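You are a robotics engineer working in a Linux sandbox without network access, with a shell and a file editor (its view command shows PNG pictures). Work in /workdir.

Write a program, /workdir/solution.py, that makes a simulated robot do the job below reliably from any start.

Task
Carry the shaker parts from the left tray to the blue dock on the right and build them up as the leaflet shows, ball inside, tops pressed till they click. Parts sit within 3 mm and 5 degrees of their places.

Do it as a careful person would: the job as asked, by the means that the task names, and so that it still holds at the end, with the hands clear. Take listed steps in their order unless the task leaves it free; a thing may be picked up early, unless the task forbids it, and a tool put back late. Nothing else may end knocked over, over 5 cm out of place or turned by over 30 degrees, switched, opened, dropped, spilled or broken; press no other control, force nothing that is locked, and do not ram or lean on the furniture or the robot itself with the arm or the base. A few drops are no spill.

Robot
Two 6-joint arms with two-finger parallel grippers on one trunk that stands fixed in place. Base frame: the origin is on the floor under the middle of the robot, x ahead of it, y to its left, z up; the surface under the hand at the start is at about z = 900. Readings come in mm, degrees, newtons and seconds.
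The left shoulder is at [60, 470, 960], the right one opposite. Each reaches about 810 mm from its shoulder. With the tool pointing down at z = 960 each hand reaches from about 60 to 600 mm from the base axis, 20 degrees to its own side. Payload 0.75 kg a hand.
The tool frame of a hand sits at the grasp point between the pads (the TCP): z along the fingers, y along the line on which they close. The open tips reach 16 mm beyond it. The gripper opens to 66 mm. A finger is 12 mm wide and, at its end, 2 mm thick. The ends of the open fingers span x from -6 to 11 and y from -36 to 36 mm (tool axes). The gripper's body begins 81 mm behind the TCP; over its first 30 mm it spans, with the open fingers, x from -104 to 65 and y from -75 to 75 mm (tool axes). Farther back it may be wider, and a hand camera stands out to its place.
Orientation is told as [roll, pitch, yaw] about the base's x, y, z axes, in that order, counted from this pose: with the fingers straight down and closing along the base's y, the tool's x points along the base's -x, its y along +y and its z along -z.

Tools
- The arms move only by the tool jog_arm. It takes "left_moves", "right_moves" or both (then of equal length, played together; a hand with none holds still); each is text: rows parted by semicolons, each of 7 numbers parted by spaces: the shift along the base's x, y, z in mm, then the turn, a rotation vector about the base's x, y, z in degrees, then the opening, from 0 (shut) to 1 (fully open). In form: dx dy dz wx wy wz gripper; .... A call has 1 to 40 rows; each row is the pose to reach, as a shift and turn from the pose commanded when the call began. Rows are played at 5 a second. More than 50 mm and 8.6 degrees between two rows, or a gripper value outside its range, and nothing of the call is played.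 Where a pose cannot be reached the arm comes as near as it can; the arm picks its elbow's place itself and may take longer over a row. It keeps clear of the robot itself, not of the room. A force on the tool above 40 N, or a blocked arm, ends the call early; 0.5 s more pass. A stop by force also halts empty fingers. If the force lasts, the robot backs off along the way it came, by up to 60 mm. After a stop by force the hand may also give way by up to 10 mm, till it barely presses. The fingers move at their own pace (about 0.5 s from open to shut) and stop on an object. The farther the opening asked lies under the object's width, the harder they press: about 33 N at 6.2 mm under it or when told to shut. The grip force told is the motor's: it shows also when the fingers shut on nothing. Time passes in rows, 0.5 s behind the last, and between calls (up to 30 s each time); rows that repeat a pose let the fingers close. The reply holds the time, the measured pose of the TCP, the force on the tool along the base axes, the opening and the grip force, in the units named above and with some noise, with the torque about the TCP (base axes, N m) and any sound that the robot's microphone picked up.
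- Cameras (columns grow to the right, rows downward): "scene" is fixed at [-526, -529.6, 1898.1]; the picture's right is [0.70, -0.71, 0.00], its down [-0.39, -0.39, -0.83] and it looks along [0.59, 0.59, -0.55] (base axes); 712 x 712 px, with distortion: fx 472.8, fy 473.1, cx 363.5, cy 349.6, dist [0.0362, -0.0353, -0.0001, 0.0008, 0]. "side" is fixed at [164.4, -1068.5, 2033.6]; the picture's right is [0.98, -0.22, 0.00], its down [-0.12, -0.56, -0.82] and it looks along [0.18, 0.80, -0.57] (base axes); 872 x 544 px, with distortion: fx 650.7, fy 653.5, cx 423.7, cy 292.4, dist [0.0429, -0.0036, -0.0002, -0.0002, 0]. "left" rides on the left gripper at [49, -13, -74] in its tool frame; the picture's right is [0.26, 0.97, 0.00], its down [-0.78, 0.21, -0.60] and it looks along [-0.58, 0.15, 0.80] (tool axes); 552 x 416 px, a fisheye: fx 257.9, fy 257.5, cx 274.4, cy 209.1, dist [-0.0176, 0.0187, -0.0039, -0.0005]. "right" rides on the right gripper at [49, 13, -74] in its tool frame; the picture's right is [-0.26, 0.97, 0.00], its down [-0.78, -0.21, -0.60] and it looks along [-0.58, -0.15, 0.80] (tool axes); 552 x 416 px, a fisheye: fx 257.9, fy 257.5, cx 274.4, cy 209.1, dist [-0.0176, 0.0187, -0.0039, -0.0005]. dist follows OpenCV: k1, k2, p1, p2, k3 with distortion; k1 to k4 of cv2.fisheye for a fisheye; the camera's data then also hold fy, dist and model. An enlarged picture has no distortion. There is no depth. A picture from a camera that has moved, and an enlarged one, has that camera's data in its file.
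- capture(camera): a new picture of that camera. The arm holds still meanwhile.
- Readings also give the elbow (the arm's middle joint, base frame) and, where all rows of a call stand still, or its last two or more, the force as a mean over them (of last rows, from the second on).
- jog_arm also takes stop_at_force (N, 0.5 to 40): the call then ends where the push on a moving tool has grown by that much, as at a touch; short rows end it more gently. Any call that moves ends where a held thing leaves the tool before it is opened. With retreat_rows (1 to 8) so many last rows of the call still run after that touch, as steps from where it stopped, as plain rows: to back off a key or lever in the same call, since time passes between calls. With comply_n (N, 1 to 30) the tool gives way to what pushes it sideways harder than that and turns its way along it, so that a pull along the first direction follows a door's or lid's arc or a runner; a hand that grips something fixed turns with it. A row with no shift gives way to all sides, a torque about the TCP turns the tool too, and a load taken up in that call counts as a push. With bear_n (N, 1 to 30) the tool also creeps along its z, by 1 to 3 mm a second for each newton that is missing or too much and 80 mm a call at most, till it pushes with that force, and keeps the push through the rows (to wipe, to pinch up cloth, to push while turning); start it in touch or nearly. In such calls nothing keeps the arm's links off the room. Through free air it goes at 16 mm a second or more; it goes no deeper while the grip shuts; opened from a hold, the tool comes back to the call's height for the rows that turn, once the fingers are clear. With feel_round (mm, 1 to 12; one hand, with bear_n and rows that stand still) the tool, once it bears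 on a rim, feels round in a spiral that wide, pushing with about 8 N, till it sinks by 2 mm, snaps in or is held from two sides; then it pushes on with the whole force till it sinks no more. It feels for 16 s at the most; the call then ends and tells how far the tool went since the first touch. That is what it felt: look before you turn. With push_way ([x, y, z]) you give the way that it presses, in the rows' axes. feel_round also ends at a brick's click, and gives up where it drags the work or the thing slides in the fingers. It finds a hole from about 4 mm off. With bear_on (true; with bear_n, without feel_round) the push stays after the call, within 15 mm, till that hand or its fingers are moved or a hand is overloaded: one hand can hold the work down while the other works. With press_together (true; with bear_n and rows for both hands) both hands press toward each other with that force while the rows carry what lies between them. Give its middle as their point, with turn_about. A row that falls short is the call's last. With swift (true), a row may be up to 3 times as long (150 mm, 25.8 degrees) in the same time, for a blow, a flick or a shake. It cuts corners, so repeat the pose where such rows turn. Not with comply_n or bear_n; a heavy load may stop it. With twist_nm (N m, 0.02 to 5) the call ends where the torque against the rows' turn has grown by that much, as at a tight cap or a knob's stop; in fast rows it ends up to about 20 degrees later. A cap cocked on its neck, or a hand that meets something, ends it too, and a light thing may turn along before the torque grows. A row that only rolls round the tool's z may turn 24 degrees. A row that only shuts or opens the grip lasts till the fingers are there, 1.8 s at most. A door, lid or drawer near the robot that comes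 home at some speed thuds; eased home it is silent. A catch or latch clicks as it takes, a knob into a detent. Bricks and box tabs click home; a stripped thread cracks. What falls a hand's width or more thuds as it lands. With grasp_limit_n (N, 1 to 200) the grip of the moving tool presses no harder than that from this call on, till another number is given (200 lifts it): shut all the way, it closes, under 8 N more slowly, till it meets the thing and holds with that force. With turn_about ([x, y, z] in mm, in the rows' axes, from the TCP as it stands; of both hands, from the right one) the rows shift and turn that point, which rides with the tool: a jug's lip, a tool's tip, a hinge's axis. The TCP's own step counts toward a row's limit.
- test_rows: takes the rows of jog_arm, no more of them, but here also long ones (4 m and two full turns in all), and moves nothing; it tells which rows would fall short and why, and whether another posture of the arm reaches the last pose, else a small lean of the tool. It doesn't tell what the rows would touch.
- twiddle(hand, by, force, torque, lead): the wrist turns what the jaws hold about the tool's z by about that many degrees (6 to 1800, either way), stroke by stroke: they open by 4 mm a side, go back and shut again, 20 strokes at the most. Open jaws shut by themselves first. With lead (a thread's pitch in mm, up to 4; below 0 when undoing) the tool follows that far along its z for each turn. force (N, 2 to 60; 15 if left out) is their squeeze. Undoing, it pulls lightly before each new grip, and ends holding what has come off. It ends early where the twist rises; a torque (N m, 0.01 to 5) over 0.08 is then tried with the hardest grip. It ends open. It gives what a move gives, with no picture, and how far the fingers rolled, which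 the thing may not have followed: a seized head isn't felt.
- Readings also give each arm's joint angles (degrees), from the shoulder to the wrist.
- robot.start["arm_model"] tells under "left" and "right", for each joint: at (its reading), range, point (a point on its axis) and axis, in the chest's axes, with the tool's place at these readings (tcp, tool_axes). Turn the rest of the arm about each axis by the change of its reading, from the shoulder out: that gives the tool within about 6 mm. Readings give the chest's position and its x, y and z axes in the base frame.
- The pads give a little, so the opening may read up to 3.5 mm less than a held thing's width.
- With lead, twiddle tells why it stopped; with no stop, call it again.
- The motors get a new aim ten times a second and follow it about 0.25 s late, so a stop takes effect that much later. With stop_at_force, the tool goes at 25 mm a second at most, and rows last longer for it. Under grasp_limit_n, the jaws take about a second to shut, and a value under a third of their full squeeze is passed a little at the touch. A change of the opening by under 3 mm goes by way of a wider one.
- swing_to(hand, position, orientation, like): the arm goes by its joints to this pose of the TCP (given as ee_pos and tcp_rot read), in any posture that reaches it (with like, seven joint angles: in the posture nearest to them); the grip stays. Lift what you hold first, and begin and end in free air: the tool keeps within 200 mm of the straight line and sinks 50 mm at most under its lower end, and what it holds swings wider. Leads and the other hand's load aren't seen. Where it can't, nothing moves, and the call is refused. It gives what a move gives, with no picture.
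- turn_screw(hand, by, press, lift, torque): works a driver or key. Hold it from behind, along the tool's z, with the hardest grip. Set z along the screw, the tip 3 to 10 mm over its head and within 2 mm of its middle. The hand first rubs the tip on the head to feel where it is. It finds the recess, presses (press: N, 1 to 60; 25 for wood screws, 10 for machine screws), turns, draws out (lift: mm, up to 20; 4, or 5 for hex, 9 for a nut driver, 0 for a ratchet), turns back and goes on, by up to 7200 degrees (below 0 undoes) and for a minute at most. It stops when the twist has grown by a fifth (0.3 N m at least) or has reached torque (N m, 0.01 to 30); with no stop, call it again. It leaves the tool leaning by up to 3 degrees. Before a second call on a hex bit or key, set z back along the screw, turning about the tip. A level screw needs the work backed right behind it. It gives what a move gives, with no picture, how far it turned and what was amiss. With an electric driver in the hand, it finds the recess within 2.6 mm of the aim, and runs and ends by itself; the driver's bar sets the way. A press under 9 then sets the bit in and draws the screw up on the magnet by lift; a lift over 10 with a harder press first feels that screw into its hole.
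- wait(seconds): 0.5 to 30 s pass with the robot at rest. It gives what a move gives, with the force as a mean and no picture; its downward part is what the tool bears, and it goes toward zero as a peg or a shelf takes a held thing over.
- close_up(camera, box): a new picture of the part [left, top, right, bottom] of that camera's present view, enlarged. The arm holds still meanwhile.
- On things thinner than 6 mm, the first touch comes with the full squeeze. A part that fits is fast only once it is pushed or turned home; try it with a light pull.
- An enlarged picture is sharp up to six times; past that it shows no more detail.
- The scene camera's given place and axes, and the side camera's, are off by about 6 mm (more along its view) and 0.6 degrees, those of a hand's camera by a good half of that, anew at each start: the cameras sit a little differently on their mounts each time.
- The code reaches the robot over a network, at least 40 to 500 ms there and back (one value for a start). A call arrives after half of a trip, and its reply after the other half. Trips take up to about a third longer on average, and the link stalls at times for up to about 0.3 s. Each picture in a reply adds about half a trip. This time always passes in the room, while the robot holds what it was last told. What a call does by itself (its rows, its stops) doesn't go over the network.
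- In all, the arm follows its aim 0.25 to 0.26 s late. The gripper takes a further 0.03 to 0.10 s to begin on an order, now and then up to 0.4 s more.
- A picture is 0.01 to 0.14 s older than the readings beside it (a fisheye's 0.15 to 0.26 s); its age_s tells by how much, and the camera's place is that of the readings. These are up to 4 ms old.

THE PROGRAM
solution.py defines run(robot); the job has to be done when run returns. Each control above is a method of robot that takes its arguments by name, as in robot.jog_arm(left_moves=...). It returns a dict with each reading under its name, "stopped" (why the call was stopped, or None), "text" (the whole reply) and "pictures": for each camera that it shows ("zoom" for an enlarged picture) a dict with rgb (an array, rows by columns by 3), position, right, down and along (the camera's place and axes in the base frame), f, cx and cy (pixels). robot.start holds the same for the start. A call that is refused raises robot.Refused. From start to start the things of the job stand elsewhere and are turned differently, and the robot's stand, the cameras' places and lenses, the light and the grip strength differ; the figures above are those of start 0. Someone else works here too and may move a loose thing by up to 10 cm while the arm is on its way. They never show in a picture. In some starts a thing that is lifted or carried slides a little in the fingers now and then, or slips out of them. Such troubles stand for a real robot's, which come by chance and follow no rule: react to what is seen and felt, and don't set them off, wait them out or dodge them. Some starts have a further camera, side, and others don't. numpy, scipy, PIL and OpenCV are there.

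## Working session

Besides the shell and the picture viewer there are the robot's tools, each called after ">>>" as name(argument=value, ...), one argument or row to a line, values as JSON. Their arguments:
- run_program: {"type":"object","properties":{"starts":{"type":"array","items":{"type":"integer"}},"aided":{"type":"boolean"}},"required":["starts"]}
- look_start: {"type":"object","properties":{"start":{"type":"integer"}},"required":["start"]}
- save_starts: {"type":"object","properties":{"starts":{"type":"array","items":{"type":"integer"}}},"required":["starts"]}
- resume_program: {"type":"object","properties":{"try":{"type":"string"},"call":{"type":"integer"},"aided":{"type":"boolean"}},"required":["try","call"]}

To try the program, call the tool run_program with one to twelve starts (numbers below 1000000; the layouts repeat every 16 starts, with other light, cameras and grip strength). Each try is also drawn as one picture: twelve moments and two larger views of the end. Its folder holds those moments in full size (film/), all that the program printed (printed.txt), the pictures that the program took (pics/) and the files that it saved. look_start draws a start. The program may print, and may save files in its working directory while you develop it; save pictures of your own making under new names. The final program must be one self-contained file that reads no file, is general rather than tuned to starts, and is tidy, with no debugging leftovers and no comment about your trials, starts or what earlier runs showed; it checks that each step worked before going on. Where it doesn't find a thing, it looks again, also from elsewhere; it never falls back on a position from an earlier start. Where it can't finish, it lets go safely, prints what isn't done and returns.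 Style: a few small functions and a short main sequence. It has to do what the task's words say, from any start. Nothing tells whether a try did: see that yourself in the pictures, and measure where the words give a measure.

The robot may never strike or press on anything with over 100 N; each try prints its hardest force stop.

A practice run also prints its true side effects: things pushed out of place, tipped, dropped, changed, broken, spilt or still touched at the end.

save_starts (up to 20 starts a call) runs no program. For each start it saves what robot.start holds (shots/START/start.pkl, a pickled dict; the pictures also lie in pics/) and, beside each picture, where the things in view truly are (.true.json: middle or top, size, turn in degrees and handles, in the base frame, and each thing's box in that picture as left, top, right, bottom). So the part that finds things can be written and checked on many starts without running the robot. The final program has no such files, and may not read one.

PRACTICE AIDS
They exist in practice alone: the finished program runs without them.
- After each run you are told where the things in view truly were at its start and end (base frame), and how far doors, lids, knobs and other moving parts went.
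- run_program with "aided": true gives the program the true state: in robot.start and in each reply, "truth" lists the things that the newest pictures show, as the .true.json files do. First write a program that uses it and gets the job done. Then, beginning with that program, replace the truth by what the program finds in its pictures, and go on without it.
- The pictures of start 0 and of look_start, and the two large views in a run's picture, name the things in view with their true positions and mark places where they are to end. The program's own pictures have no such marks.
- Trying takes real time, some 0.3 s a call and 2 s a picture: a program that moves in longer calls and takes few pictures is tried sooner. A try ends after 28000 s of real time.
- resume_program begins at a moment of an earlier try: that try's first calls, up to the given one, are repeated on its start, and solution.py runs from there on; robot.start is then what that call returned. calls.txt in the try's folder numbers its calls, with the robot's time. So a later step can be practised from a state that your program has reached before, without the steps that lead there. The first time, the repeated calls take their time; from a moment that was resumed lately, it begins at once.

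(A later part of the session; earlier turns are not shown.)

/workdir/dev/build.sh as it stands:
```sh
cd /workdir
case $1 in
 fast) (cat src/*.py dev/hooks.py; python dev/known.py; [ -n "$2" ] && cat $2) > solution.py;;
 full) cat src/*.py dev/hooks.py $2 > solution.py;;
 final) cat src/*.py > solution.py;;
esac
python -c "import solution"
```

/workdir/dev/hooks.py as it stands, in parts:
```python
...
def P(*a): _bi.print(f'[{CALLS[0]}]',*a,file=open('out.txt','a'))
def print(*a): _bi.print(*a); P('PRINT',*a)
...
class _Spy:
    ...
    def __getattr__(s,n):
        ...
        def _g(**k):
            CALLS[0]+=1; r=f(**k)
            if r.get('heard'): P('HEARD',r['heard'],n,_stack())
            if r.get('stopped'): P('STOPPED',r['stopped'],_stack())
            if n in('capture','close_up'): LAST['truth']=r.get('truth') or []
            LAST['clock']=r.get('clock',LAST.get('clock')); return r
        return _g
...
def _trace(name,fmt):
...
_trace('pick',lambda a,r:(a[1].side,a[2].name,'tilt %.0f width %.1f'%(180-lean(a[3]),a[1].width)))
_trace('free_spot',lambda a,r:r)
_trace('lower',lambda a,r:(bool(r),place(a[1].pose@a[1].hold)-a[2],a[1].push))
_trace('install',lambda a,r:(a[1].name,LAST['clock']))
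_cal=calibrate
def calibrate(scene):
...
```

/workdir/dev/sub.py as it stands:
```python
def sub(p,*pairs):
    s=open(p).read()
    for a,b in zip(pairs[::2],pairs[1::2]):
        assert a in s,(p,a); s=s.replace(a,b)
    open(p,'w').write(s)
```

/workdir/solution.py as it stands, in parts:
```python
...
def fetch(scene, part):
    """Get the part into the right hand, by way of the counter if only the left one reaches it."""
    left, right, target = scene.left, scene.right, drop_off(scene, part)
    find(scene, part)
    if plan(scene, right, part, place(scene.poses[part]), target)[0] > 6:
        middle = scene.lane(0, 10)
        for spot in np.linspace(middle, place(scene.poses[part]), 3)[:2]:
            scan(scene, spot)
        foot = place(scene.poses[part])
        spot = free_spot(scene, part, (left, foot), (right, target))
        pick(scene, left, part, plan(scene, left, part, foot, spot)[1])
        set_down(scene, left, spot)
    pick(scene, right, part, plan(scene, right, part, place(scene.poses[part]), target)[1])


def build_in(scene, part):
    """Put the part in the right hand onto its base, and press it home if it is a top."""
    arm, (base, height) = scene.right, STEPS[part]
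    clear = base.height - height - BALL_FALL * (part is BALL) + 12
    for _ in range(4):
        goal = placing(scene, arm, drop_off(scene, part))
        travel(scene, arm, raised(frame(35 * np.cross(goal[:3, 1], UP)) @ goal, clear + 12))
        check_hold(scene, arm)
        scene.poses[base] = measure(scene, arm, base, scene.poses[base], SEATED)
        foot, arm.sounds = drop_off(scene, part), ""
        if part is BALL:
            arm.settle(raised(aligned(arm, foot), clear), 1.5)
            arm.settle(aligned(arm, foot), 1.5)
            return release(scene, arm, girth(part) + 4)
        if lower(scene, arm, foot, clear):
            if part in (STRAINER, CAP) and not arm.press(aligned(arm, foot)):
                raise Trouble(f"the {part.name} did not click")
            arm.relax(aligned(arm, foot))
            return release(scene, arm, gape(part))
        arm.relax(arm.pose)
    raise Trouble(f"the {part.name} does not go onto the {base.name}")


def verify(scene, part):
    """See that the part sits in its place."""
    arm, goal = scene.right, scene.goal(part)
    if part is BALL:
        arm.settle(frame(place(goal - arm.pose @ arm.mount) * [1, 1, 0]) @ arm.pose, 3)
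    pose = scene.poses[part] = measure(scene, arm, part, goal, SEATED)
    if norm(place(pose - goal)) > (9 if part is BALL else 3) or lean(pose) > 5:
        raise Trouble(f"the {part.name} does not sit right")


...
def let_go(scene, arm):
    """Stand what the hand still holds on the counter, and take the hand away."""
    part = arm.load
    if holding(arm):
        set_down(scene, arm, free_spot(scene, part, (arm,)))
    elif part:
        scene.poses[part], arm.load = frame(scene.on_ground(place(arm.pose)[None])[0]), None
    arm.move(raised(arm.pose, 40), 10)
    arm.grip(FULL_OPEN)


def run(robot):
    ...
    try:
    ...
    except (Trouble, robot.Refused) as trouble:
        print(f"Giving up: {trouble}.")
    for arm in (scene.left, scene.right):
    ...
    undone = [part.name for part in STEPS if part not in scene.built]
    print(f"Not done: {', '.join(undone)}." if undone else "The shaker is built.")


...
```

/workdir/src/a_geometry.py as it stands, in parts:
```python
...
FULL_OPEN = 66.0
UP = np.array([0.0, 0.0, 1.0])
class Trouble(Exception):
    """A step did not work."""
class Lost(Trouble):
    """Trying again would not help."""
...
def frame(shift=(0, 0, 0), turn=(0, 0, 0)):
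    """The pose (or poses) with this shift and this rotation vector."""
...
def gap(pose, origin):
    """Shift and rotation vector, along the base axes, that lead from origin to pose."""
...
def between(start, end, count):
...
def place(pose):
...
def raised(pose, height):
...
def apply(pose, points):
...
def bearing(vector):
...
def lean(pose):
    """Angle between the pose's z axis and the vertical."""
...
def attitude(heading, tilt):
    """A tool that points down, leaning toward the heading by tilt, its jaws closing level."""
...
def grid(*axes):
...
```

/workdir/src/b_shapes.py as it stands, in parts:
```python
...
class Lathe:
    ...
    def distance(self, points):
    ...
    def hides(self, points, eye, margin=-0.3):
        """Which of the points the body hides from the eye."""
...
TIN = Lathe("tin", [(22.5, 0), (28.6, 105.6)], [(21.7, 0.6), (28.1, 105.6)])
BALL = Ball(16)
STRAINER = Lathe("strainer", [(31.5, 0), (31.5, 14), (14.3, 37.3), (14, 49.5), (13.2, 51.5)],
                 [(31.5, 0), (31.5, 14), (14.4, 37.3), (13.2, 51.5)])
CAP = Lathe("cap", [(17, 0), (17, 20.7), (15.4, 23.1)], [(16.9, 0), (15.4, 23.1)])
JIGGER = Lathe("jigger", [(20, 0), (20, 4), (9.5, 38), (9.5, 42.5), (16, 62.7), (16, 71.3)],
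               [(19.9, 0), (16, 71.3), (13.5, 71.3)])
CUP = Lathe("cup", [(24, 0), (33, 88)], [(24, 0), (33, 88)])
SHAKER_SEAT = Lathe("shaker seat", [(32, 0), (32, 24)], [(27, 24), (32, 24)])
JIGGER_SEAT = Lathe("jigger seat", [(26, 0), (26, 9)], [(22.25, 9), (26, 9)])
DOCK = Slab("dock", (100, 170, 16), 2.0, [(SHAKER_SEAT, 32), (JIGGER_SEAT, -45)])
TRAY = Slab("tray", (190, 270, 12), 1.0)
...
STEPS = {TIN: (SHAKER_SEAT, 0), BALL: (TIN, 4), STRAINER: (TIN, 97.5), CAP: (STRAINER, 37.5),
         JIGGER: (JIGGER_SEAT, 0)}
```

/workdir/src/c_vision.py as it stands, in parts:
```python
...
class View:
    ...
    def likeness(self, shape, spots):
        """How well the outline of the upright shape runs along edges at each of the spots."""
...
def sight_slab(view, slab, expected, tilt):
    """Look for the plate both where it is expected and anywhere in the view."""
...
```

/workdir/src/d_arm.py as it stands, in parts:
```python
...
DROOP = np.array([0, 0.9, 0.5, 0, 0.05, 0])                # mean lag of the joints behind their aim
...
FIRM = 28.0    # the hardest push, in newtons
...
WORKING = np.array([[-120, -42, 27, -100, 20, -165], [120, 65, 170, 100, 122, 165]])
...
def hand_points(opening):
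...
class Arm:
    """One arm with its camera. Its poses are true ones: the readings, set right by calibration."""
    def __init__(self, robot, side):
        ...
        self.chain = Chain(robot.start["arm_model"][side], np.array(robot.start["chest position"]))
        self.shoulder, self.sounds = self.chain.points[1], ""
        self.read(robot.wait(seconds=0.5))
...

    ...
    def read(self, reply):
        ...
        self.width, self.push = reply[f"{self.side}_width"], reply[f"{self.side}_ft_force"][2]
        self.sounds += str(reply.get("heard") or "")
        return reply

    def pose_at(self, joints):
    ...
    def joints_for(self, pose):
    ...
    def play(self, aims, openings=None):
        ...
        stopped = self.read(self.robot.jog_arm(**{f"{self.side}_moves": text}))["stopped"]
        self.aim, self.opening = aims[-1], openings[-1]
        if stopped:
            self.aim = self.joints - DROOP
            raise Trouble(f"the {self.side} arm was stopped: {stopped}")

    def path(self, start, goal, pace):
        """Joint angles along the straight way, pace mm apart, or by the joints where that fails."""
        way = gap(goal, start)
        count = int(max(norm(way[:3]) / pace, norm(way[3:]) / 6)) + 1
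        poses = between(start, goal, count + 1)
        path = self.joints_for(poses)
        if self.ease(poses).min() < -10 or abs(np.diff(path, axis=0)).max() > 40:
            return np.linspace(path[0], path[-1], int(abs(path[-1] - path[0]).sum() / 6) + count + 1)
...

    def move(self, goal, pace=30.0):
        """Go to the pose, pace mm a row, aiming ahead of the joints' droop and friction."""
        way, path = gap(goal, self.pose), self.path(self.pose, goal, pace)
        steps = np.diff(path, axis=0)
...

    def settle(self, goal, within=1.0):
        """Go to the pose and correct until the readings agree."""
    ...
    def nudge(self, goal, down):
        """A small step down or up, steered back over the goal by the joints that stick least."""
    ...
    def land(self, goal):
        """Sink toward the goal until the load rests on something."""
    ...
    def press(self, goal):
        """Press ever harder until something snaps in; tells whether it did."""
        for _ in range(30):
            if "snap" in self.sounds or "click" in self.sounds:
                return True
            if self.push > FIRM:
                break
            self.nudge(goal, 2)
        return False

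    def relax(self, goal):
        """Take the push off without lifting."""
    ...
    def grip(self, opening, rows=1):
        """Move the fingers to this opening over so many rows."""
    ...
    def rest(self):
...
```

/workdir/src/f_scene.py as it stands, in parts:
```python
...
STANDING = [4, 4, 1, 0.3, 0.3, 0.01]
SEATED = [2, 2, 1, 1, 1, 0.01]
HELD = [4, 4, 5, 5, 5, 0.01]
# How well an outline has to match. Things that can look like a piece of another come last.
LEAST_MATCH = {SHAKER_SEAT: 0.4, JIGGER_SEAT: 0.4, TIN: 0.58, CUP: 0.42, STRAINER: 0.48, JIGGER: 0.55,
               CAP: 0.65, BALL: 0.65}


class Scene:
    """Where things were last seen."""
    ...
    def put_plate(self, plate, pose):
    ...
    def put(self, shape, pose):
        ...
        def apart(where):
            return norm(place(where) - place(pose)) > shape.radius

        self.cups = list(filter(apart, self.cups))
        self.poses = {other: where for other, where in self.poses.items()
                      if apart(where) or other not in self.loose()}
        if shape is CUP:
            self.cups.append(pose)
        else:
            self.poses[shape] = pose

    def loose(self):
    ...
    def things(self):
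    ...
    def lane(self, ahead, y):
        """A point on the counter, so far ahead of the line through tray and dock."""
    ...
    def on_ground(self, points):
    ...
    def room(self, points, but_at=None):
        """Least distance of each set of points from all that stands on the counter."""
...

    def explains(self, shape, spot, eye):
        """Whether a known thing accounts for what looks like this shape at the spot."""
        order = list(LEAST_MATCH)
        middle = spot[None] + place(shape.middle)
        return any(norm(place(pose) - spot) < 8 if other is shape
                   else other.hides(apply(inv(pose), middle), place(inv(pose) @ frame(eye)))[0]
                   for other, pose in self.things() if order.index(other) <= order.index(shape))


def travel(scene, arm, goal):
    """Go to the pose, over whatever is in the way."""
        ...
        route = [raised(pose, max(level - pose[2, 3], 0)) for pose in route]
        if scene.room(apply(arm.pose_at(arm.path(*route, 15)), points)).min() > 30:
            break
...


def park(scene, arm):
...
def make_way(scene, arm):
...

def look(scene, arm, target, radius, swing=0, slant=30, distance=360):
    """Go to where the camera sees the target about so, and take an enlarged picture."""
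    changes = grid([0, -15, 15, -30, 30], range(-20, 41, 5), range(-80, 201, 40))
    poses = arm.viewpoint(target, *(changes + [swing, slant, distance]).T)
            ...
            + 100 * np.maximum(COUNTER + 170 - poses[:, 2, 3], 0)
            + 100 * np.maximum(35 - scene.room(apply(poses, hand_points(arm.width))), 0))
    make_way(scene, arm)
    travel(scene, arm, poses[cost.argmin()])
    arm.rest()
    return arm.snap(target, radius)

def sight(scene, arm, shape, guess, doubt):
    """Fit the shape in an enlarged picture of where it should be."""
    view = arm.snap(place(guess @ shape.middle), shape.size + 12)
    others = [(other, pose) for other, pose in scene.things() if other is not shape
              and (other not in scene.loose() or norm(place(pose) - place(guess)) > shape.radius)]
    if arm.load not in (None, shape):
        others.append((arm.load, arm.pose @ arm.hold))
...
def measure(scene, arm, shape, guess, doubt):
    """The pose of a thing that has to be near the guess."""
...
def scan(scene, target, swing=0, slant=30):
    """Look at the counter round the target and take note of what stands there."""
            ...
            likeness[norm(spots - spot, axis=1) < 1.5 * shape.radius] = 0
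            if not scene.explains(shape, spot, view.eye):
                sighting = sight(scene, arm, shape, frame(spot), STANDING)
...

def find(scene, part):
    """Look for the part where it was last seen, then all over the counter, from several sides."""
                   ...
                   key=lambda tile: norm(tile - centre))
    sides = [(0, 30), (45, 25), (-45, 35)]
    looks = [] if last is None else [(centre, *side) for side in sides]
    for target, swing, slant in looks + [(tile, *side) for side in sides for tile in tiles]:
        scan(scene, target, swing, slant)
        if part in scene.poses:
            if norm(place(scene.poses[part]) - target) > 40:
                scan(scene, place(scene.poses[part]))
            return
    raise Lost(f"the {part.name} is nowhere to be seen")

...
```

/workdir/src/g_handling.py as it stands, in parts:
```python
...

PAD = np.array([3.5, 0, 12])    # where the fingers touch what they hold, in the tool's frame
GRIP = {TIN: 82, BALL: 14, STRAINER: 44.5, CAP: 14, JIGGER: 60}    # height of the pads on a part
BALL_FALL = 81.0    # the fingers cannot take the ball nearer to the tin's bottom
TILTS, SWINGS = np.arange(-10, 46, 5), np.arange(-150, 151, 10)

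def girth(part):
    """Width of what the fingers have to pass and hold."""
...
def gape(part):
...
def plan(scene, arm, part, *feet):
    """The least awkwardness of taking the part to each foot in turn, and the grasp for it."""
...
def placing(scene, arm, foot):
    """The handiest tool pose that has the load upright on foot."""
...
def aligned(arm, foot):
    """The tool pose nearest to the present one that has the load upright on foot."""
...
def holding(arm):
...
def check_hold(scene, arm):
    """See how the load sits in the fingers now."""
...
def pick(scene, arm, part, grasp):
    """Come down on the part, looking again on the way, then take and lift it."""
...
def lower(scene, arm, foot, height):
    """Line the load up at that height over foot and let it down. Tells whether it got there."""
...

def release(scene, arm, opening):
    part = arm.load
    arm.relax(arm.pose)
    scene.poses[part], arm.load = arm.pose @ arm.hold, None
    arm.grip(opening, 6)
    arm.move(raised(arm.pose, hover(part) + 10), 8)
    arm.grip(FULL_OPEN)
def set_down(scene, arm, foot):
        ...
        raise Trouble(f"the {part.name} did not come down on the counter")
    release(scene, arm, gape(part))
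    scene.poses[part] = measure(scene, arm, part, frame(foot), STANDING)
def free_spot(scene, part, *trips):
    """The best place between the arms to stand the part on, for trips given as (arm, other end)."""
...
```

```bash
cd /workdir && python - <<'E'
exec(open('dev/sub.py').read())
sub('src/d_arm.py',
'''        self.aim, self.opening = aims[-1], openings[-1]
        if stopped:
            self.aim = self.joints - DROOP
            raise Trouble(f"the {self.side} arm was stopped: {stopped}")
''','''        self.aim, self.opening = aims[-1], openings[-1]
        if stopped or abs(self.aim - self.joints).max() > 20:
            self.aim = self.joints - DROOP
            raise Trouble(f"the {self.side} arm was stopped: {stopped or 'it fell short'}")
''',
'''        way = gap(goal, start)
        count = int(max(norm(way[:3]) / pace, norm(way[3:]) / 6)) + 1
        poses = between(start, goal, count + 1)
        path = self.joints_for(poses)
        if''','''        way = gap(goal, self.pose_at(start))
        count = int(max(norm(way[:3]) / pace, norm(way[3:]) / 6)) + 1
        poses = between(self.pose_at(start), goal, count + 1)
        path = np.array([start, *np.clip(self.joints_for(poses[1:]), *WORKING + [[-4], [4]])])
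        if''',
"self.path(self.pose, goal, pace)","self.path(self.joints, goal, pace)")

sub('src/f_scene.py',
"arm.path(*route, 15)","arm.path(arm.joints_for(route[0]), route[1], 15)",
'''LEAST_MATCH = {SHAKER_SEAT: 0.4, JIGGER_SEAT: 0.4, TIN: 0.58, CUP: 0.42, STRAINER: 0.48, JIGGER: 0.55,
               CAP: 0.65, BALL: 0.65}
''','''LEAST_MATCH = {SHAKER_SEAT: 0.6, JIGGER_SEAT: 0.6, TIN: 0.56, STRAINER: 0.48, JIGGER: 0.55, CUP: 0.44,
               CAP: 0.6, BALL: 0.6}
SIDES = [(0, 30), (45, 25), (-45, 35)]    # swing and slant of the looks at one place
''',
'''        self.cups = list(filter(apart, self.cups))
        self.poses = {other: where for other, where in self.poses.items()
                      if apart(where) or other not in self.loose()}
        if shape is CUP:
            self.cups.append(pose)
        else:
            self.poses[shape] = pose
''','''        self.cups = list(filter(apart, self.cups))
        if shape is not CUP:
            self.poses = {other: where for other, where in self.poses.items()
                          if apart(where) or other not in self.loose()} | {shape: pose}
        elif all(map(apart, self.poses.values())):
            self.cups.append(pose)
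''',
'''            return norm(place(where) - place(pose)) > shape.radius
''','''            return norm(place(where - pose)) > max(shape.radius, 25)
''',
'''    def explains(self, shape, spot, eye):
        """Whether a known thing accounts for what looks like this shape at the spot."""
        order = list(LEAST_MATCH)
        middle = spot[None] + place(shape.middle)
        return any(norm(place(pose) - spot) < 8 if other is shape
                   else other.hides(apply(inv(pose), middle), place(inv(pose) @ frame(eye)))[0]
                   for other, pose in self.things() if order.index(other) <= order.index(shape))
''','''    def explains(self, shape, spot, view):
        """Whether a known thing accounts for what looks like this shape at the spot."""
        rank, middle = list(LEAST_MATCH).index, spot[None] + place(shape.middle)
        return any(norm(place(pose) - spot) < 8 if other is shape
                   else other.hides(apply(inv(pose), middle), place(inv(pose) @ view.pose))[0]
                   and (other not in self.loose() or view.likeness(other, place(pose) + NEARBY).max() > 0.2)
                   for other, pose in self.things() if rank(other) <= rank(shape))
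''',
'''HELD = [4, 4, 5, 5, 5, 0.01]
''','''HELD = [4, 4, 5, 5, 5, 0.01]
NEARBY = grid(range(-4, 5, 2), range(-4, 5, 2), [0])
''',
'''    others = [(other, pose) for other, pose in scene.things() if other is not shape
              and (other not in scene.loose() or norm(place(pose) - place(guess)) > shape.radius)]
''','''    others = [(other, pose) for other, pose in scene.things()
              if other is not shape and other.distance(place(inv(pose) @ guess @ shape.middle)) > 0]
''',
"scene.explains(shape, spot, view.eye)","scene.explains(shape, spot, view)",
'''def find(scene, part):''','''def scan_for(scene, part, target, side):
    """Where the part stands, if a fresh look at the target shows it."""
    scene.poses.pop(part, None)
    scan(scene, target, *side)
    return place(scene.poses[part]) if part in scene.poses else None


def confirmed(scene, part, spot, sides):
    for side in sides:
        again = scan_for(scene, part, spot, side)
        if again is not None and norm(again - spot) < 8:
            return True
        spot = spot if again is None else again
    return False


def find(scene, part):''',
'''    sides = [(0, 30), (45, 25), (-45, 35)]
    looks = [] if last is None else [(centre, *side) for side in sides]
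    for target, swing, slant in looks + [(tile, *side) for side in sides for tile in tiles]:
        scan(scene, target, swing, slant)
        if part in scene.poses:
            if norm(place(scene.poses[part]) - target) > 40:
                scan(scene, place(scene.poses[part]))
            return
''','''    looks = [] if last is None else [(centre, side) for side in SIDES]
    for target, side in looks + [(tile, side) for side in SIDES for tile in tiles]:
        spot = scan_for(scene, part, target, side)
        if spot is not None and confirmed(scene, part, spot, sorted(SIDES, key=side.__eq__)):
            return
''')

sub('src/g_handling.py',
'''BALL_FALL = 81.0    # the fingers cannot take the ball nearer to the tin's bottom
''','',
'''PAD = np.array([3.5, 0, 12])    # where the fingers touch what they hold, in the tool's frame
''','''PAD = np.array([3.5, 0, 12])    # where the fingers touch what they hold, in the tool's frame
TIP = np.array([3.5, 0, 16])
''',
'''def release(scene, arm, opening):
    part = arm.load
    arm.relax(arm.pose)
    scene.poses[part], arm.load = arm.pose @ arm.hold, None
    arm.grip(opening, 6)
''','''def release(scene, arm):
    part = arm.load
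    arm.relax(arm.pose)
    scene.poses[part], arm.load = arm.pose @ arm.hold, None
    arm.grip(gape(part), 6)
''',"release(scene, arm, gape(part))","release(scene, arm)")
E
cat > src/h_job.py <<'E'
# ---------------------------------------------------------------- the job

TOPS = (STRAINER, CAP)


def drop_off(scene, part):
    """Where the part's foot is when the hand lets go of it. The fingers cannot open down in the tin."""
    base, height = STEPS[part]
    return place(scene.poses[base] @ frame(UP * (TIN.height - 14 if part is BALL else height)))


def fetch(scene, part):
    """Get the part into the right hand, by way of the counter if only the left one reaches it."""
    left, right, target = scene.left, scene.right, drop_off(scene, part)
    find(scene, part)
    if plan(scene, right, part, place(scene.poses[part]), target)[0] > 6:
        for spot in np.linspace(scene.lane(0, 10), place(scene.poses[part]), 3)[:2]:
            scan(scene, spot)
        foot = place(scene.poses[part])
        spot = free_spot(scene, part, (left, foot), (right, target))
        pick(scene, left, part, plan(scene, left, part, foot, spot)[1])
        set_down(scene, left, spot)
    pick(scene, right, part, plan(scene, right, part, place(scene.poses[part]), target)[1])


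def bring_over(scene, part):
    """Carry the part to its base and measure that. Gives the drop-off and a clear height over it."""
    arm, base = scene.right, STEPS[part][0]
    foot = drop_off(scene, part)
    goal, clear = placing(scene, arm, foot), scene.poses[base][2, 3] + base.height - foot[2] + 12
    travel(scene, arm, raised(frame(35 * np.cross(goal[:3, 1], UP)) @ goal, clear + 12))
    check_hold(scene, arm)
    scene.poses[base] = measure(scene, arm, base, scene.poses[base], SEATED)
    return drop_off(scene, part), clear


def put_in_ball(scene):
    arm = scene.right
    foot, clear = bring_over(scene, BALL)
    goal = aligned(arm, foot)
    goal = raised(goal, foot[2] + GRIP[BALL] - (goal @ frame(PAD))[2, 3])
    for height in (clear, 4, 0):
        arm.settle(raised(goal, height), 1.5)
    scene.poses[BALL], arm.load = scene.goal(BALL), None
    arm.grip(girth(BALL) + 4, 6)
    arm.grip(girth(BALL) - 8, 2)
    arm.move(raised(arm.pose, 40), 8)


def put_on(scene, part):
    """Put the part onto its base, and press it home if it is a top."""
    arm = scene.right
    for _ in range(4):
        foot, clear = bring_over(scene, part)
        if lower(scene, arm, foot, clear):
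            if part in TOPS:
                arm.press(aligned(arm, foot))
            arm.relax(aligned(arm, foot))
            return release(scene, arm)
        arm.relax(arm.pose)
    raise Trouble(f"the {part.name} does not go onto the {STEPS[part][0].name}")


def tamp(scene, part):
    """Press a top that lies loose on its base home with the fingertips."""
    arm, top = scene.right, place(scene.poses[part]) + UP * part.height
    goal = frame(top) @ attitude(bearing(top - arm.shoulder), 0) @ frame(-TIP)
    travel(scene, arm, raised(goal, 30))
    arm.grip(12)
    arm.settle(raised(goal, 8), 1.5)
    arm.land(goal)
    arm.press(goal)
    arm.relax(goal)
    arm.move(raised(goal, 30), 8)


def in_place(scene, part):
    """Whether the part is seen to sit in its place, from one side or another."""
    arm, goal = scene.right, scene.goal(part)
    for swing in (0, -50, 50):
        approach(scene, arm, place(goal @ part.middle), swing, *((0, 260) if part is BALL else (35, 200)))
        sighting = sight(scene, arm, part, goal, STANDING if part is BALL else SEATED)
        if (sighting.match > 0.8 * LEAST_MATCH[part] and lean(sighting.pose) < 4
                and norm(place(sighting.pose - goal)) < (9 if part is BALL else 3)):
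            scene.poses[part] = sighting.pose
            return True
    return False


def install(scene, part, again):
    """One step of the leaflet. After a mishap, the part may have got to its place by itself."""
    if not (again and in_place(scene, part)):
        fetch(scene, part)
        scene.right.clicked = False
        if part is BALL:
            put_in_ball(scene)
        else:
            put_on(scene, part)
        if not in_place(scene, part):
            raise Trouble(f"the {part.name} does not sit right")
    if part in TOPS and not scene.right.clicked:
        tamp(scene, part)
        if not scene.right.clicked:
            raise Trouble(f"the {part.name} did not click")
    scene.built.append(part)
    scene.right.clicked = False


def let_go(scene, arm):
    """Stand what the hand still holds on the counter, and take the hand away."""
    part = arm.load
    if holding(arm):
        set_down(scene, arm, free_spot(scene, part, (arm,)))
    elif part:
        scene.poses[part], arm.load = frame(scene.on_ground(place(arm.pose)[None])[0]), None
    park(scene, arm)


def take_stock(scene):
    """After a mishap: empty the hands, and see whether tray and dock lie where they did."""
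    for arm in (scene.left, scene.right):
        let_go(scene, arm)
    for arm, plate in [(scene.left, TRAY), (scene.right, DOCK)]:
        known = scene.plates[plate]
        view = look(scene, arm, place(known), plate.radius + 100, 0, 20, 1.3 * plate.radius + 200)
        if (sighting := sight_slab(view, plate, known, 0.1)) and norm(gap(sighting.pose, known)) > 3:
            scene.put_plate(plate, sighting.pose)


def build(scene, mishaps):
    for attempt in range(12):
        try:
            if attempt:
                take_stock(scene)
            for step, part in enumerate(list(STEPS)[len(scene.built):]):
                install(scene, part, again=attempt > 0 and step == 0)
            return
        except Lost:
            raise
        except mishaps as trouble:
            print(f"Mishap: {trouble}.")
    raise Lost("too many mishaps")


def run(robot):
    scene, mishaps = Scene(Arm(robot, "left"), Arm(robot, "right")), (Trouble, robot.Refused)
    try:
        calibrate(scene)
        build(scene, mishaps)
    except mishaps as trouble:
        print(f"Giving up: {trouble}.")
    for arm in (scene.left, scene.right):
        try:
            let_go(scene, arm)
        except mishaps as trouble:
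            print(f"The {arm.side} hand could not be put away: {trouble}.")
    undone = [part.name for part in STEPS if part not in scene.built]
    print(f"Not done: {', '.join(undone)}." if undone else "The shaker is built.")
E
python - <<'E'
exec(open('/workdir/dev/sub.py').read())
sub('/workdir/src/d_arm.py',
'self.shoulder, self.sounds = self.chain.points[1], ""','self.shoulder, self.clicked = self.chain.points[1], False',
'''        self.sounds += str(reply.get("heard") or "")
''','''        self.clicked |= any(sound in str(reply.get("heard")) for sound in ("snap", "click"))
''',
'''        """Press ever harder until something snaps in; tells whether it did."""
        for _ in range(30):
            if "snap" in self.sounds or "click" in self.sounds:
                return True
            if self.push > FIRM:
                break
            self.nudge(goal, 2)
        return False
''','''        """Press ever harder until something clicks."""
        for _ in range(30):
            if self.clicked or self.push > FIRM:
                return
            self.nudge(goal, 2)
''')
sub('/workdir/src/f_scene.py',
'''def look(scene, arm, target, radius, swing=0, slant=30, distance=360):
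    """Go to where the camera sees the target about so, and take an enlarged picture."""
''','''def approach(scene, arm, target, swing, slant, distance):
    """Go to where the camera sees the target about so."""
''',
'''            + 100 * np.maximum(35 - scene.room(apply(poses, hand_points(arm.width))), 0))
    make_way(scene, arm)
    travel(scene, arm, poses[cost.argmin()])
    arm.rest()
''','''            + 100 * np.maximum(35 - scene.room(apply(poses, hand_points(FULL_OPEN))), 0))
    make_way(scene, arm)
    travel(scene, arm, poses[cost.argmin()])
    if arm.opening < FULL_OPEN:
        arm.grip(FULL_OPEN)
    arm.rest()


def look(scene, arm, target, radius, swing=0, slant=30, distance=360):
    approach(scene, arm, target, swing, slant, distance)
''')
sub('/workdir/dev/hooks.py',
'''            if n in('capture','close_up'): LAST['truth']=r.get('truth') or []
''','''            if 'short' in r.get('text',''): P('TEXT',r['text'][:400])
            if n in('capture','close_up'):
                LAST['truth']=r.get('truth') or []
                for t in LAST['truth']:
                    if t['name'] in('shaker dock','drying tray'):
                        o=LAST.setdefault(t['name'],t['centre'])
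                        if norm(np.subtract(o,t['centre']))>2.5: P('MOVED',t['name'],o,t['centre']); LAST[t['name']]=t['centre']
''',
"_trace('free_spot',lambda a,r:r)","_trace('free_spot',lambda a,r:r)\n_trace('in_place',lambda a,r:(a[1].name,r))\n_trace('tamp',lambda a,r:a[1].name)")
E
bash dev/build.sh fast
```

```text
(no output)
```

>>> run_program(
  starts=[0,1,2,3],
  aided=true,
)

```text
start 0: the program ran to its end; ended at 1147 s after 707 calls; force stops 0; side effects: none; picture: runs/018_start0/film.png
truly, at the start (base frame, mm): shaker tin middle [351.0, 403.0, 957.0], turned -86.0 degrees; chilling ball middle [452.0, 402.0, 920.0], turned -67.0 degrees; copper jigger middle [394.0, 336.0, 939.0], turned 103.0 degrees; strainer top middle [365.0, 209.0, 930.0], turned -6.0 degrees; shaker cap middle [574.0, 373.0, 911.0], turned 25.0 degrees; drying tray middle [402.0, 311.0, 906.0], turned -86.0 degrees; plastic cup middle [400.0, 510.0, 944.0], turned -90.0 degrees; shaker dock middle [420.0, -370.0, 920.0], turned -90.0 degrees; plastic cup middle [510.0, 510.0, 944.0], turned 10.0 degrees; plastic cup middle [360.0, 610.0, 944.0], turned 60.0 degrees; plastic cup middle [470.0, 600.0, 944.0], turned -40.0 degrees; lane two send button middle [621.0, 202.0, 902.0], slid to -0.0 (shut 0.0, open 2.0); lane one send button middle [650.0, 437.0, 902.0], slid to -0.0 (shut 0.0, open 2.0); lane five send button middle [629.0, -494.0, 902.0], slid to -0.0 (shut 0.0, open 2.0); sponge middle [370.0, -810.0, 916.0]; jigger middle [600.0, 630.0, 944.0], turned -90.0 degrees
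truly, at the end (base frame, mm): shaker tin middle [420.0, -338.0, 969.0], turned -169.0 degrees; chilling ball middle [418.0, -337.0, 936.0], turned 155.0 degrees; copper jigger middle [420.0, -415.0, 951.0], turned 65.0 degrees; strainer top middle [420.0, -338.0, 1039.0], turned -55.0 degrees; shaker cap middle [420.0, -338.0, 1062.0], turned -60.0 degrees; plastic cup middle [400.0, 510.0, 944.0], turned -90.0 degrees; plastic cup middle [360.0, 610.0, 944.0], turned 60.0 degrees; shaker dock middle [420.0, -370.0, 920.0], turned -90.0 degrees; drying tray middle [402.0, 311.0, 906.0], turned -86.0 degrees; plastic cup middle [510.0, 510.0, 944.0], turned 10.0 degrees; plastic cup middle [470.0, 600.0, 944.0], turned -40.0 degrees; tall glass middle [400.0, 740.0, 975.0], turned -90.0 degrees
truly, parts that move: lane two send button slides from 0 (shut) to 2 (open) mm: -0 at the start, -0 to -0 on the way, -0 at the end; lane one send button slides from 0 (shut) to 2 (open) mm: -0 at the start, -0 to -0 on the way, -0 at the end; lane five send button slides from 0 (shut) to 2 (open) mm: -0 at the start, -0 to -0 on the way, -0 at the end; lane three send button slides from 0 (shut) to 2 (open) mm: -0 at the start, -0 to -0 on the way, -0 at the end; lane four send button slides from 0 (shut) to 2 (open) mm: -0 at the start, -0 to -0 on the way, -0 at the end; shaker lid turns from 0 (shut) to 100 (open) degrees: 100 at the start, 100 to 100 on the way, 100 at the end; lane six send button slides from 0 (shut) to 2 (open) mm: -0 at the start, -0 to -0 on the way, -0 at the end
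Mishap: the strainer does not show where it was expected.
The shaker is built.

start 1: the program ran to its end; ended at 918 s after 763 calls; force stops 0; side effects: none; picture: runs/018_start1/film.png
truly, at the start (base frame, mm): shaker tin middle [588.0, 390.0, 953.0], turned 57.0 degrees; chilling ball middle [487.0, 454.0, 920.0], turned 18.0 degrees; copper jigger middle [537.0, 42.0, 935.0], turned 157.0 degrees; strainer top middle [447.0, 254.0, 930.0], turned -135.0 degrees; shaker cap middle [376.0, 454.0, 915.0], turned 140.0 degrees; drying tray middle [447.0, 341.0, 906.0], turned -90.0 degrees; plastic cup middle [450.0, 560.0, 944.0], turned -90.0 degrees; shaker dock middle [470.0, -320.0, 920.0], turned -90.0 degrees; plastic cup middle [560.0, 560.0, 944.0], turned 10.0 degrees; plastic cup middle [410.0, 660.0, 944.0], turned 60.0 degrees; lane two send button middle [671.0, 252.0, 902.0], slid to -0.0 (shut 0.0, open 2.0); sponge middle [420.0, -760.0, 916.0]; plastic cup middle [520.0, 650.0, 944.0], turned -40.0 degrees; lane one send button middle [700.0, 487.0, 902.0], slid to -0.0 (shut 0.0, open 2.0)
truly, at the end (base frame, mm): shaker tin middle [471.0, -288.0, 969.0], turned -28.0 degrees; chilling ball middle [470.0, -287.0, 936.0], turned -152.0 degrees; copper jigger middle [471.0, -365.0, 951.0], turned 137.0 degrees; strainer top middle [471.0, -288.0, 1039.0], turned 170.0 degrees; shaker cap middle [471.0, -288.0, 1062.0], turned 135.0 degrees; plastic cup middle [450.0, 560.0, 944.0], turned -90.0 degrees; shaker dock middle [470.0, -320.0, 920.0], turned -90.0 degrees; drying tray middle [447.0, 341.0, 906.0], turned -90.0 degrees; plastic cup middle [410.0, 660.0, 944.0], turned 60.0 degrees; plastic cup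 middle [560.0, 560.0, 944.0], turned 10.0 degrees; plastic cup middle [520.0, 650.0, 944.0], turned -40.0 degrees
truly, parts that move: lane two send button slides from 0 (shut) to 2 (open) mm: -0 at the start, -0 to -0 on the way, -0 at the end; lane one send button slides from 0 (shut) to 2 (open) mm: -0 at the start, -0 to -0 on the way, -0 at the end; lane three send button slides from 0 (shut) to 2 (open) mm: -0 at the start, -0 to -0 on the way, -0 at the end; shaker lid turns from 0 (shut) to 100 (open) degrees: 100 at the start, 100 to 100 on the way, 100 at the end; lane four send button slides from 0 (shut) to 2 (open) mm: -0 at the start, -0 to -0 on the way, -0 at the end; lane five send button slides from 0 (shut) to 2 (open) mm: -0 at the start, -0 to -0 on the way, -0 at the end; lane six send button slides from 0 (shut) to 2 (open) mm: -0 at the start, -0 to -0 on the way, -0 at the end
Mishap: the tin does not show where it was expected.
The shaker is built.

start 2: the program ran to its end; ended at 1133 s after 679 calls; force stops 0; side effects: none; picture: runs/018_start2/film.png
truly, at the start (base frame, mm): shaker tin middle [421.0, 320.0, 957.0], turned -156.0 degrees; chilling ball middle [514.0, 359.0, 916.0], turned 33.0 degrees; copper jigger middle [301.0, 334.0, 939.0], turned 41.0 degrees; strainer top middle [407.0, 167.0, 926.0], turned 40.0 degrees; shaker cap middle [240.0, 415.0, 911.0], turned -57.0 degrees; plastic cup middle [350.0, 610.0, 944.0], turned -90.0 degrees; drying tray middle [355.0, 385.0, 906.0], turned -90.0 degrees; plastic cup middle [460.0, 610.0, 944.0], turned 10.0 degrees; plastic cup middle [310.0, 710.0, 944.0], turned 60.0 degrees; plastic cup middle [420.0, 700.0, 944.0], turned -40.0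 degrees; shaker dock middle [370.0, -270.0, 920.0], turned -90.0 degrees; sponge middle [320.0, -710.0, 916.0]; lane one send button middle [600.0, 537.0, 902.0], slid to -0.0 (shut 0.0, open 2.0); lane two send button middle [571.0, 302.0, 902.0], slid to -0.0 (shut 0.0, open 2.0); jigger middle [550.0, 730.0, 944.0], turned -90.0 degrees; lane five send button middle [579.0, -394.0, 902.0], slid to -0.0 (shut 0.0, open 2.0)
truly, at the end (base frame, mm): shaker tin middle [371.0, -238.0, 969.0], turned 138.0 degrees; chilling ball middle [370.0, -237.0, 936.0], turned -42.0 degrees; copper jigger middle [370.0, -314.0, 951.0], turned 3.0 degrees; strainer top middle [371.0, -238.0, 1039.0], turned -5.0 degrees; shaker cap middle [371.0, -238.0, 1062.0], turned -148.0 degrees; drying tray middle [355.0, 385.0, 906.0], turned -90.0 degrees; plastic cup middle [350.0, 610.0, 944.0], turned -90.0 degrees; shaker dock middle [370.0, -270.0, 920.0], turned -90.0 degrees; plastic cup middle [460.0, 610.0, 944.0], turned 10.0 degrees; plastic cup middle [310.0, 710.0, 944.0], turned 60.0 degrees; sponge middle [320.0, -710.0, 916.0]; plastic cup middle [420.0, 700.0, 944.0], turned -40.0 degrees; lane five send button middle [579.0, -394.0, 902.0], slid to -0.0 (shut 0.0, open 2.0)
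truly, parts that move: lane one send button slides from 0 (shut) to 2 (open) mm: -0 at the start, -0 to -0 on the way, -0 at the end; lane two send button slides from 0 (shut) to 2 (open) mm: -0 at the start, -0 to -0 on the way, -0 at the end; lane five send button slides from 0 (shut) to 2 (open) mm: -0 at the start, -0 to -0 on the way, -0 at the end; lane three send button slides from 0 (shut) to 2 (open) mm: -0 at the start, -0 to -0 on the way, -0 at the end; lane four send button slides from 0 (shut) to 2 (open) mm: -0 at the start, -0 to -0 on the way, -0 at the end; lane six send button slides from 0 (shut) to 2 (open) mm: -0 at the start, -0 to -0 on the way, -0 at the end
Mishap: the cap does not show where it was expected.
The shaker is built.

start 3: the program ran to its end; ended at 837 s after 640 calls; force stops 0; side effects: none; picture: runs/018_start3/film.png
truly, at the start (base frame, mm): shaker tin middle [252.0, 371.0, 953.0], turned -40.0 degrees; chilling ball middle [361.0, 292.0, 920.0], turned -59.0 degrees; copper jigger middle [431.0, -7.0, 935.0], turned 92.0 degrees; strainer top middle [288.0, 87.0, 930.0], turned -110.0 degrees; shaker cap middle [362.0, 66.0, 915.0], turned -100.0 degrees; drying tray middle [341.0, 177.0, 906.0], turned -89.0 degrees; plastic cup middle [350.0, 410.0, 944.0], turned -90.0 degrees; plastic cup middle [460.0, 410.0, 944.0], turned 10.0 degrees; lane two send button middle [571.0, 102.0, 902.0], slid to -0.0 (shut 0.0, open 2.0); lane three send button middle [557.0, -130.0, 902.0], slid to -0.0 (shut 0.0, open 2.0); plastic cup middle [310.0, 510.0, 944.0], turned 60.0 degrees; plastic cup middle [420.0, 500.0, 944.0], turned -40.0 degrees; lane one send button middle [600.0, 337.0,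 902.0], slid to -0.0 (shut 0.0, open 2.0); shaker dock middle [370.0, -470.0, 920.0], turned -90.0 degrees; lane four send button middle [561.0, -361.0, 902.0], slid to -0.0 (shut 0.0, open 2.0)
truly, at the end (base frame, mm): shaker tin middle [371.0, -438.0, 969.0], turned 151.0 degrees; chilling ball middle [372.0, -437.0, 936.0], turned -87.0 degrees; copper jigger middle [347.0, -8.0, 918.0], turned 82.0 degrees; strainer top middle [371.0, -438.0, 1039.0], turned -169.0 degrees; shaker cap middle [371.0, -438.0, 1062.0], turned 172.0 degrees; plastic cup middle [310.0, 510.0, 944.0], turned 60.0 degrees; plastic cup middle [350.0, 410.0, 944.0], turned -90.0 degrees; shaker dock middle [370.0, -470.0, 920.0], turned -90.0 degrees; plastic cup middle [420.0, 500.0, 944.0], turned -40.0 degrees; tall glass middle [350.0, 640.0, 975.0], turned -90.0 degrees; plastic cup middle [460.0, 410.0, 944.0], turned 10.0 degrees; lid middle [530.0, 650.0, 1129.0], turned -70.0 degrees; drying tray middle [341.0, 177.0, 906.0], turned -89.0 degrees; orange juice bottle middle [530.0, 650.0, 1016.0], turned -70.0 degrees; jigger middle [550.0, 530.0, 944.0], turned -90.0 degrees; lane four send button middle [561.0, -361.0, 902.0], slid to -0.0 (shut 0.0, open 2.0)
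truly, parts that move: lane two send button slides from 0 (shut) to 2 (open) mm: -0 at the start, -0 to -0 on the way, -0 at the end; lane three send button slides from 0 (shut) to 2 (open) mm: -0 at the start, -0 to -0 on the way, -0 at the end; lane one send button slides from 0 (shut) to 2 (open) mm: -0 at the start, -0 to -0 on the way, -0 at the end; lane four send button slides from 0 (shut) to 2 (open) mm: -0 at the start, -0 to -0 on the way, -0 at the end; lane five send button slides from 0 (shut) to 2 (open) mm: -0 at the start, -0 to -0 on the way, -0 at the end
Mishap: the right arm was stopped: stopped in row 1 (right hand): the held thing left the tool; the commanded pose is now the measured one.
Mishap: the right arm was stopped: stopped in row 11 (right hand): the held thing left the tool; the commanded pose is now the measured one.
Giving up: the jigger is nowhere to be seen.
Not done: jigger.
```

```bash
cd /workdir && grep -v "scan/" runs/018_start3/out.txt | grep -n -B6 -A8 "STOPPED" | cut -c1-210 | head -70
```

```text
19-[101]   #36 r pick/fetch tin 0.83 d [-0.34 -0.13  0.36 -0.08 -0.  ] at [307.  -51.8 954.6] lean 0.2 ([306.0, -50.0, 953.0], 0)
20-[105]   #37 r check_hold/pick tin 0.85 d [ 0.44  0.98  1.24  0.37 -0.47] at [306.4 -53.1 981.7] lean 0.1 ([305.0, -51.0, 980.0], 0)
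21-[105] pick ('right', 'tin', 'tilt 0 width 53.7')
22-[110]   #38 r check_hold/bring_over tin 0.93 d [-0.27  0.22 -0.45  0.13  0.51] at [ 407.4 -437.3 1021.2] lean 0.7 ([407.0, -436.0, 1020.0], 1)
23-[112]   #39 r bring_over/put_on shaker seat 0.99 d [-0.04  0.16  0.89 -0.15 -0.11] at [ 371.  -439.3  928.9] lean 0.2
24-[115]   #40 r check_hold/lower tin 0.87 d [ 0.1   0.36  0.   -0.05 -0.35] at [ 370.9 -438.3 1011.6] lean 0.3 ([371.0, -437.0, 1010.0], 0)
25:[119] STOPPED stopped in row 1 (right hand): the held thing left the tool; the commanded pose is now the measured one ['play', 'nudge', 'land', 'lower', 'put_on', 'install', 'build']
26-[119] PRINT Mishap: the right arm was stopped: stopped in row 1 (right hand): the held thing left the tool; the commanded pose is now the measured one.
27-[133]   #43 r in_place/install tin 0.83 d [-1.21  0.21 -0.1   0.17  0.32] at [ 370.  -439.1  969.6] lean 0.2 ([371.0, -438.0, 969.0], 0)
28-[133] in_place ('tin', True)
29-[133] install ('tin', 169.7)
30-[144] scan ((array([364.6 , 293.02, 903.89]), 0, 30), ['strainer', 'jigger', 'cap', 'ball'], 3)
31-[151] scan ((array([364.52, 292.77, 903.92]), 45, 25), ['strainer', 'jigger', 'cap', 'ball'], 3)
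32-[154] scan ((array([350.8,  10. , 900. ]),), ['strainer', 'jigger', 'cap', 'ball'], 3)
33-[158] scan ((array([357.37, 151.9 , 901.98]),), ['strainer', 'jigger', 'cap', 'ball'], 3)
--
87-[410] scan ((array([433.26,  -8.1 , 900.89]), 45, 25), ['jigger'], 3)
88-[413]   #105 r pick/fetch jigger 0.94 d [-0.39 -0.69  0.42  0.06  0.  ] at [432.8  -8.9 937. ] lean 0.1 ([431.0, -7.0, 935.0], 0)
89-[418]   #106 r pick/fetch jigger 0.95 d [ 0.07 -0.15 -0.02  0.01  0.03] at [432.9  -9.1 937. ] lean 0.1 ([431.0, -7.0, 935.0], 0)
90-[423]   #107 r pick/fetch jigger 0.98 d [-0.3   0.01  0.32 -0.01 -0.01] at [432.6  -9.  937.3] lean 0.1 ([431.0, -7.0, 935.0], 0)
91-[427]   #108 r check_hold/pick jigger 0.96 d [ 0.1   2.    0.76  0.19 -0.46] at [431.5  -9.7 963.5] lean 0.3 ([430.0, -8.0, 962.0], 0)
92-[427] pick ('right', 'jigger', 'tilt 20 width 30.5')
93:[428] STOPPED stopped in row 11 (right hand): the held thing left the tool; the commanded pose is now the measured one ['play', 'move', 'travel', 'bring_over', 'put_on', 'install', 'build']
94-[428] PRINT Mishap: the right arm was stopped: stopped in row 11 (right hand): the held thing left the tool; the commanded pose is now the measured one.
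95-[442]   #111 r in_place/install jigger 0.04 d [ 0.04  0.52 -0.04 -0.11  0.02] at [ 371.  -515.9  951.6] lean 0.1 ([347.0, -8.0, 918.0], 93)
96-[446]   #112 r in_place/install jigger 0.09 d [ 0.14  1.07 -0.14 -0.34 -0.09] at [ 371.  -515.2  951.5] lean 0.3 ([347.0, -8.0, 918.0], 93)
97-[450]   #113 r in_place/install jigger 0.04 d [ 0.02  0.44  0.05 -0.03 -0.02] at [ 371.  -516.   951.7] lean 0.0 ([347.0, -8.0, 918.0], 93)
98-[450] in_place ('jigger', False)
99-[454] scan ((array([417.88, -27.15, 900.  ]), 0, 30), [], 3)
100-[457] scan ((array([417.88, -27.15, 900.  ]), 45, 25), [], 3)
101-[461] scan ((array([417.88, -27.15, 900.  ]), -45, 35), [], 3)
```

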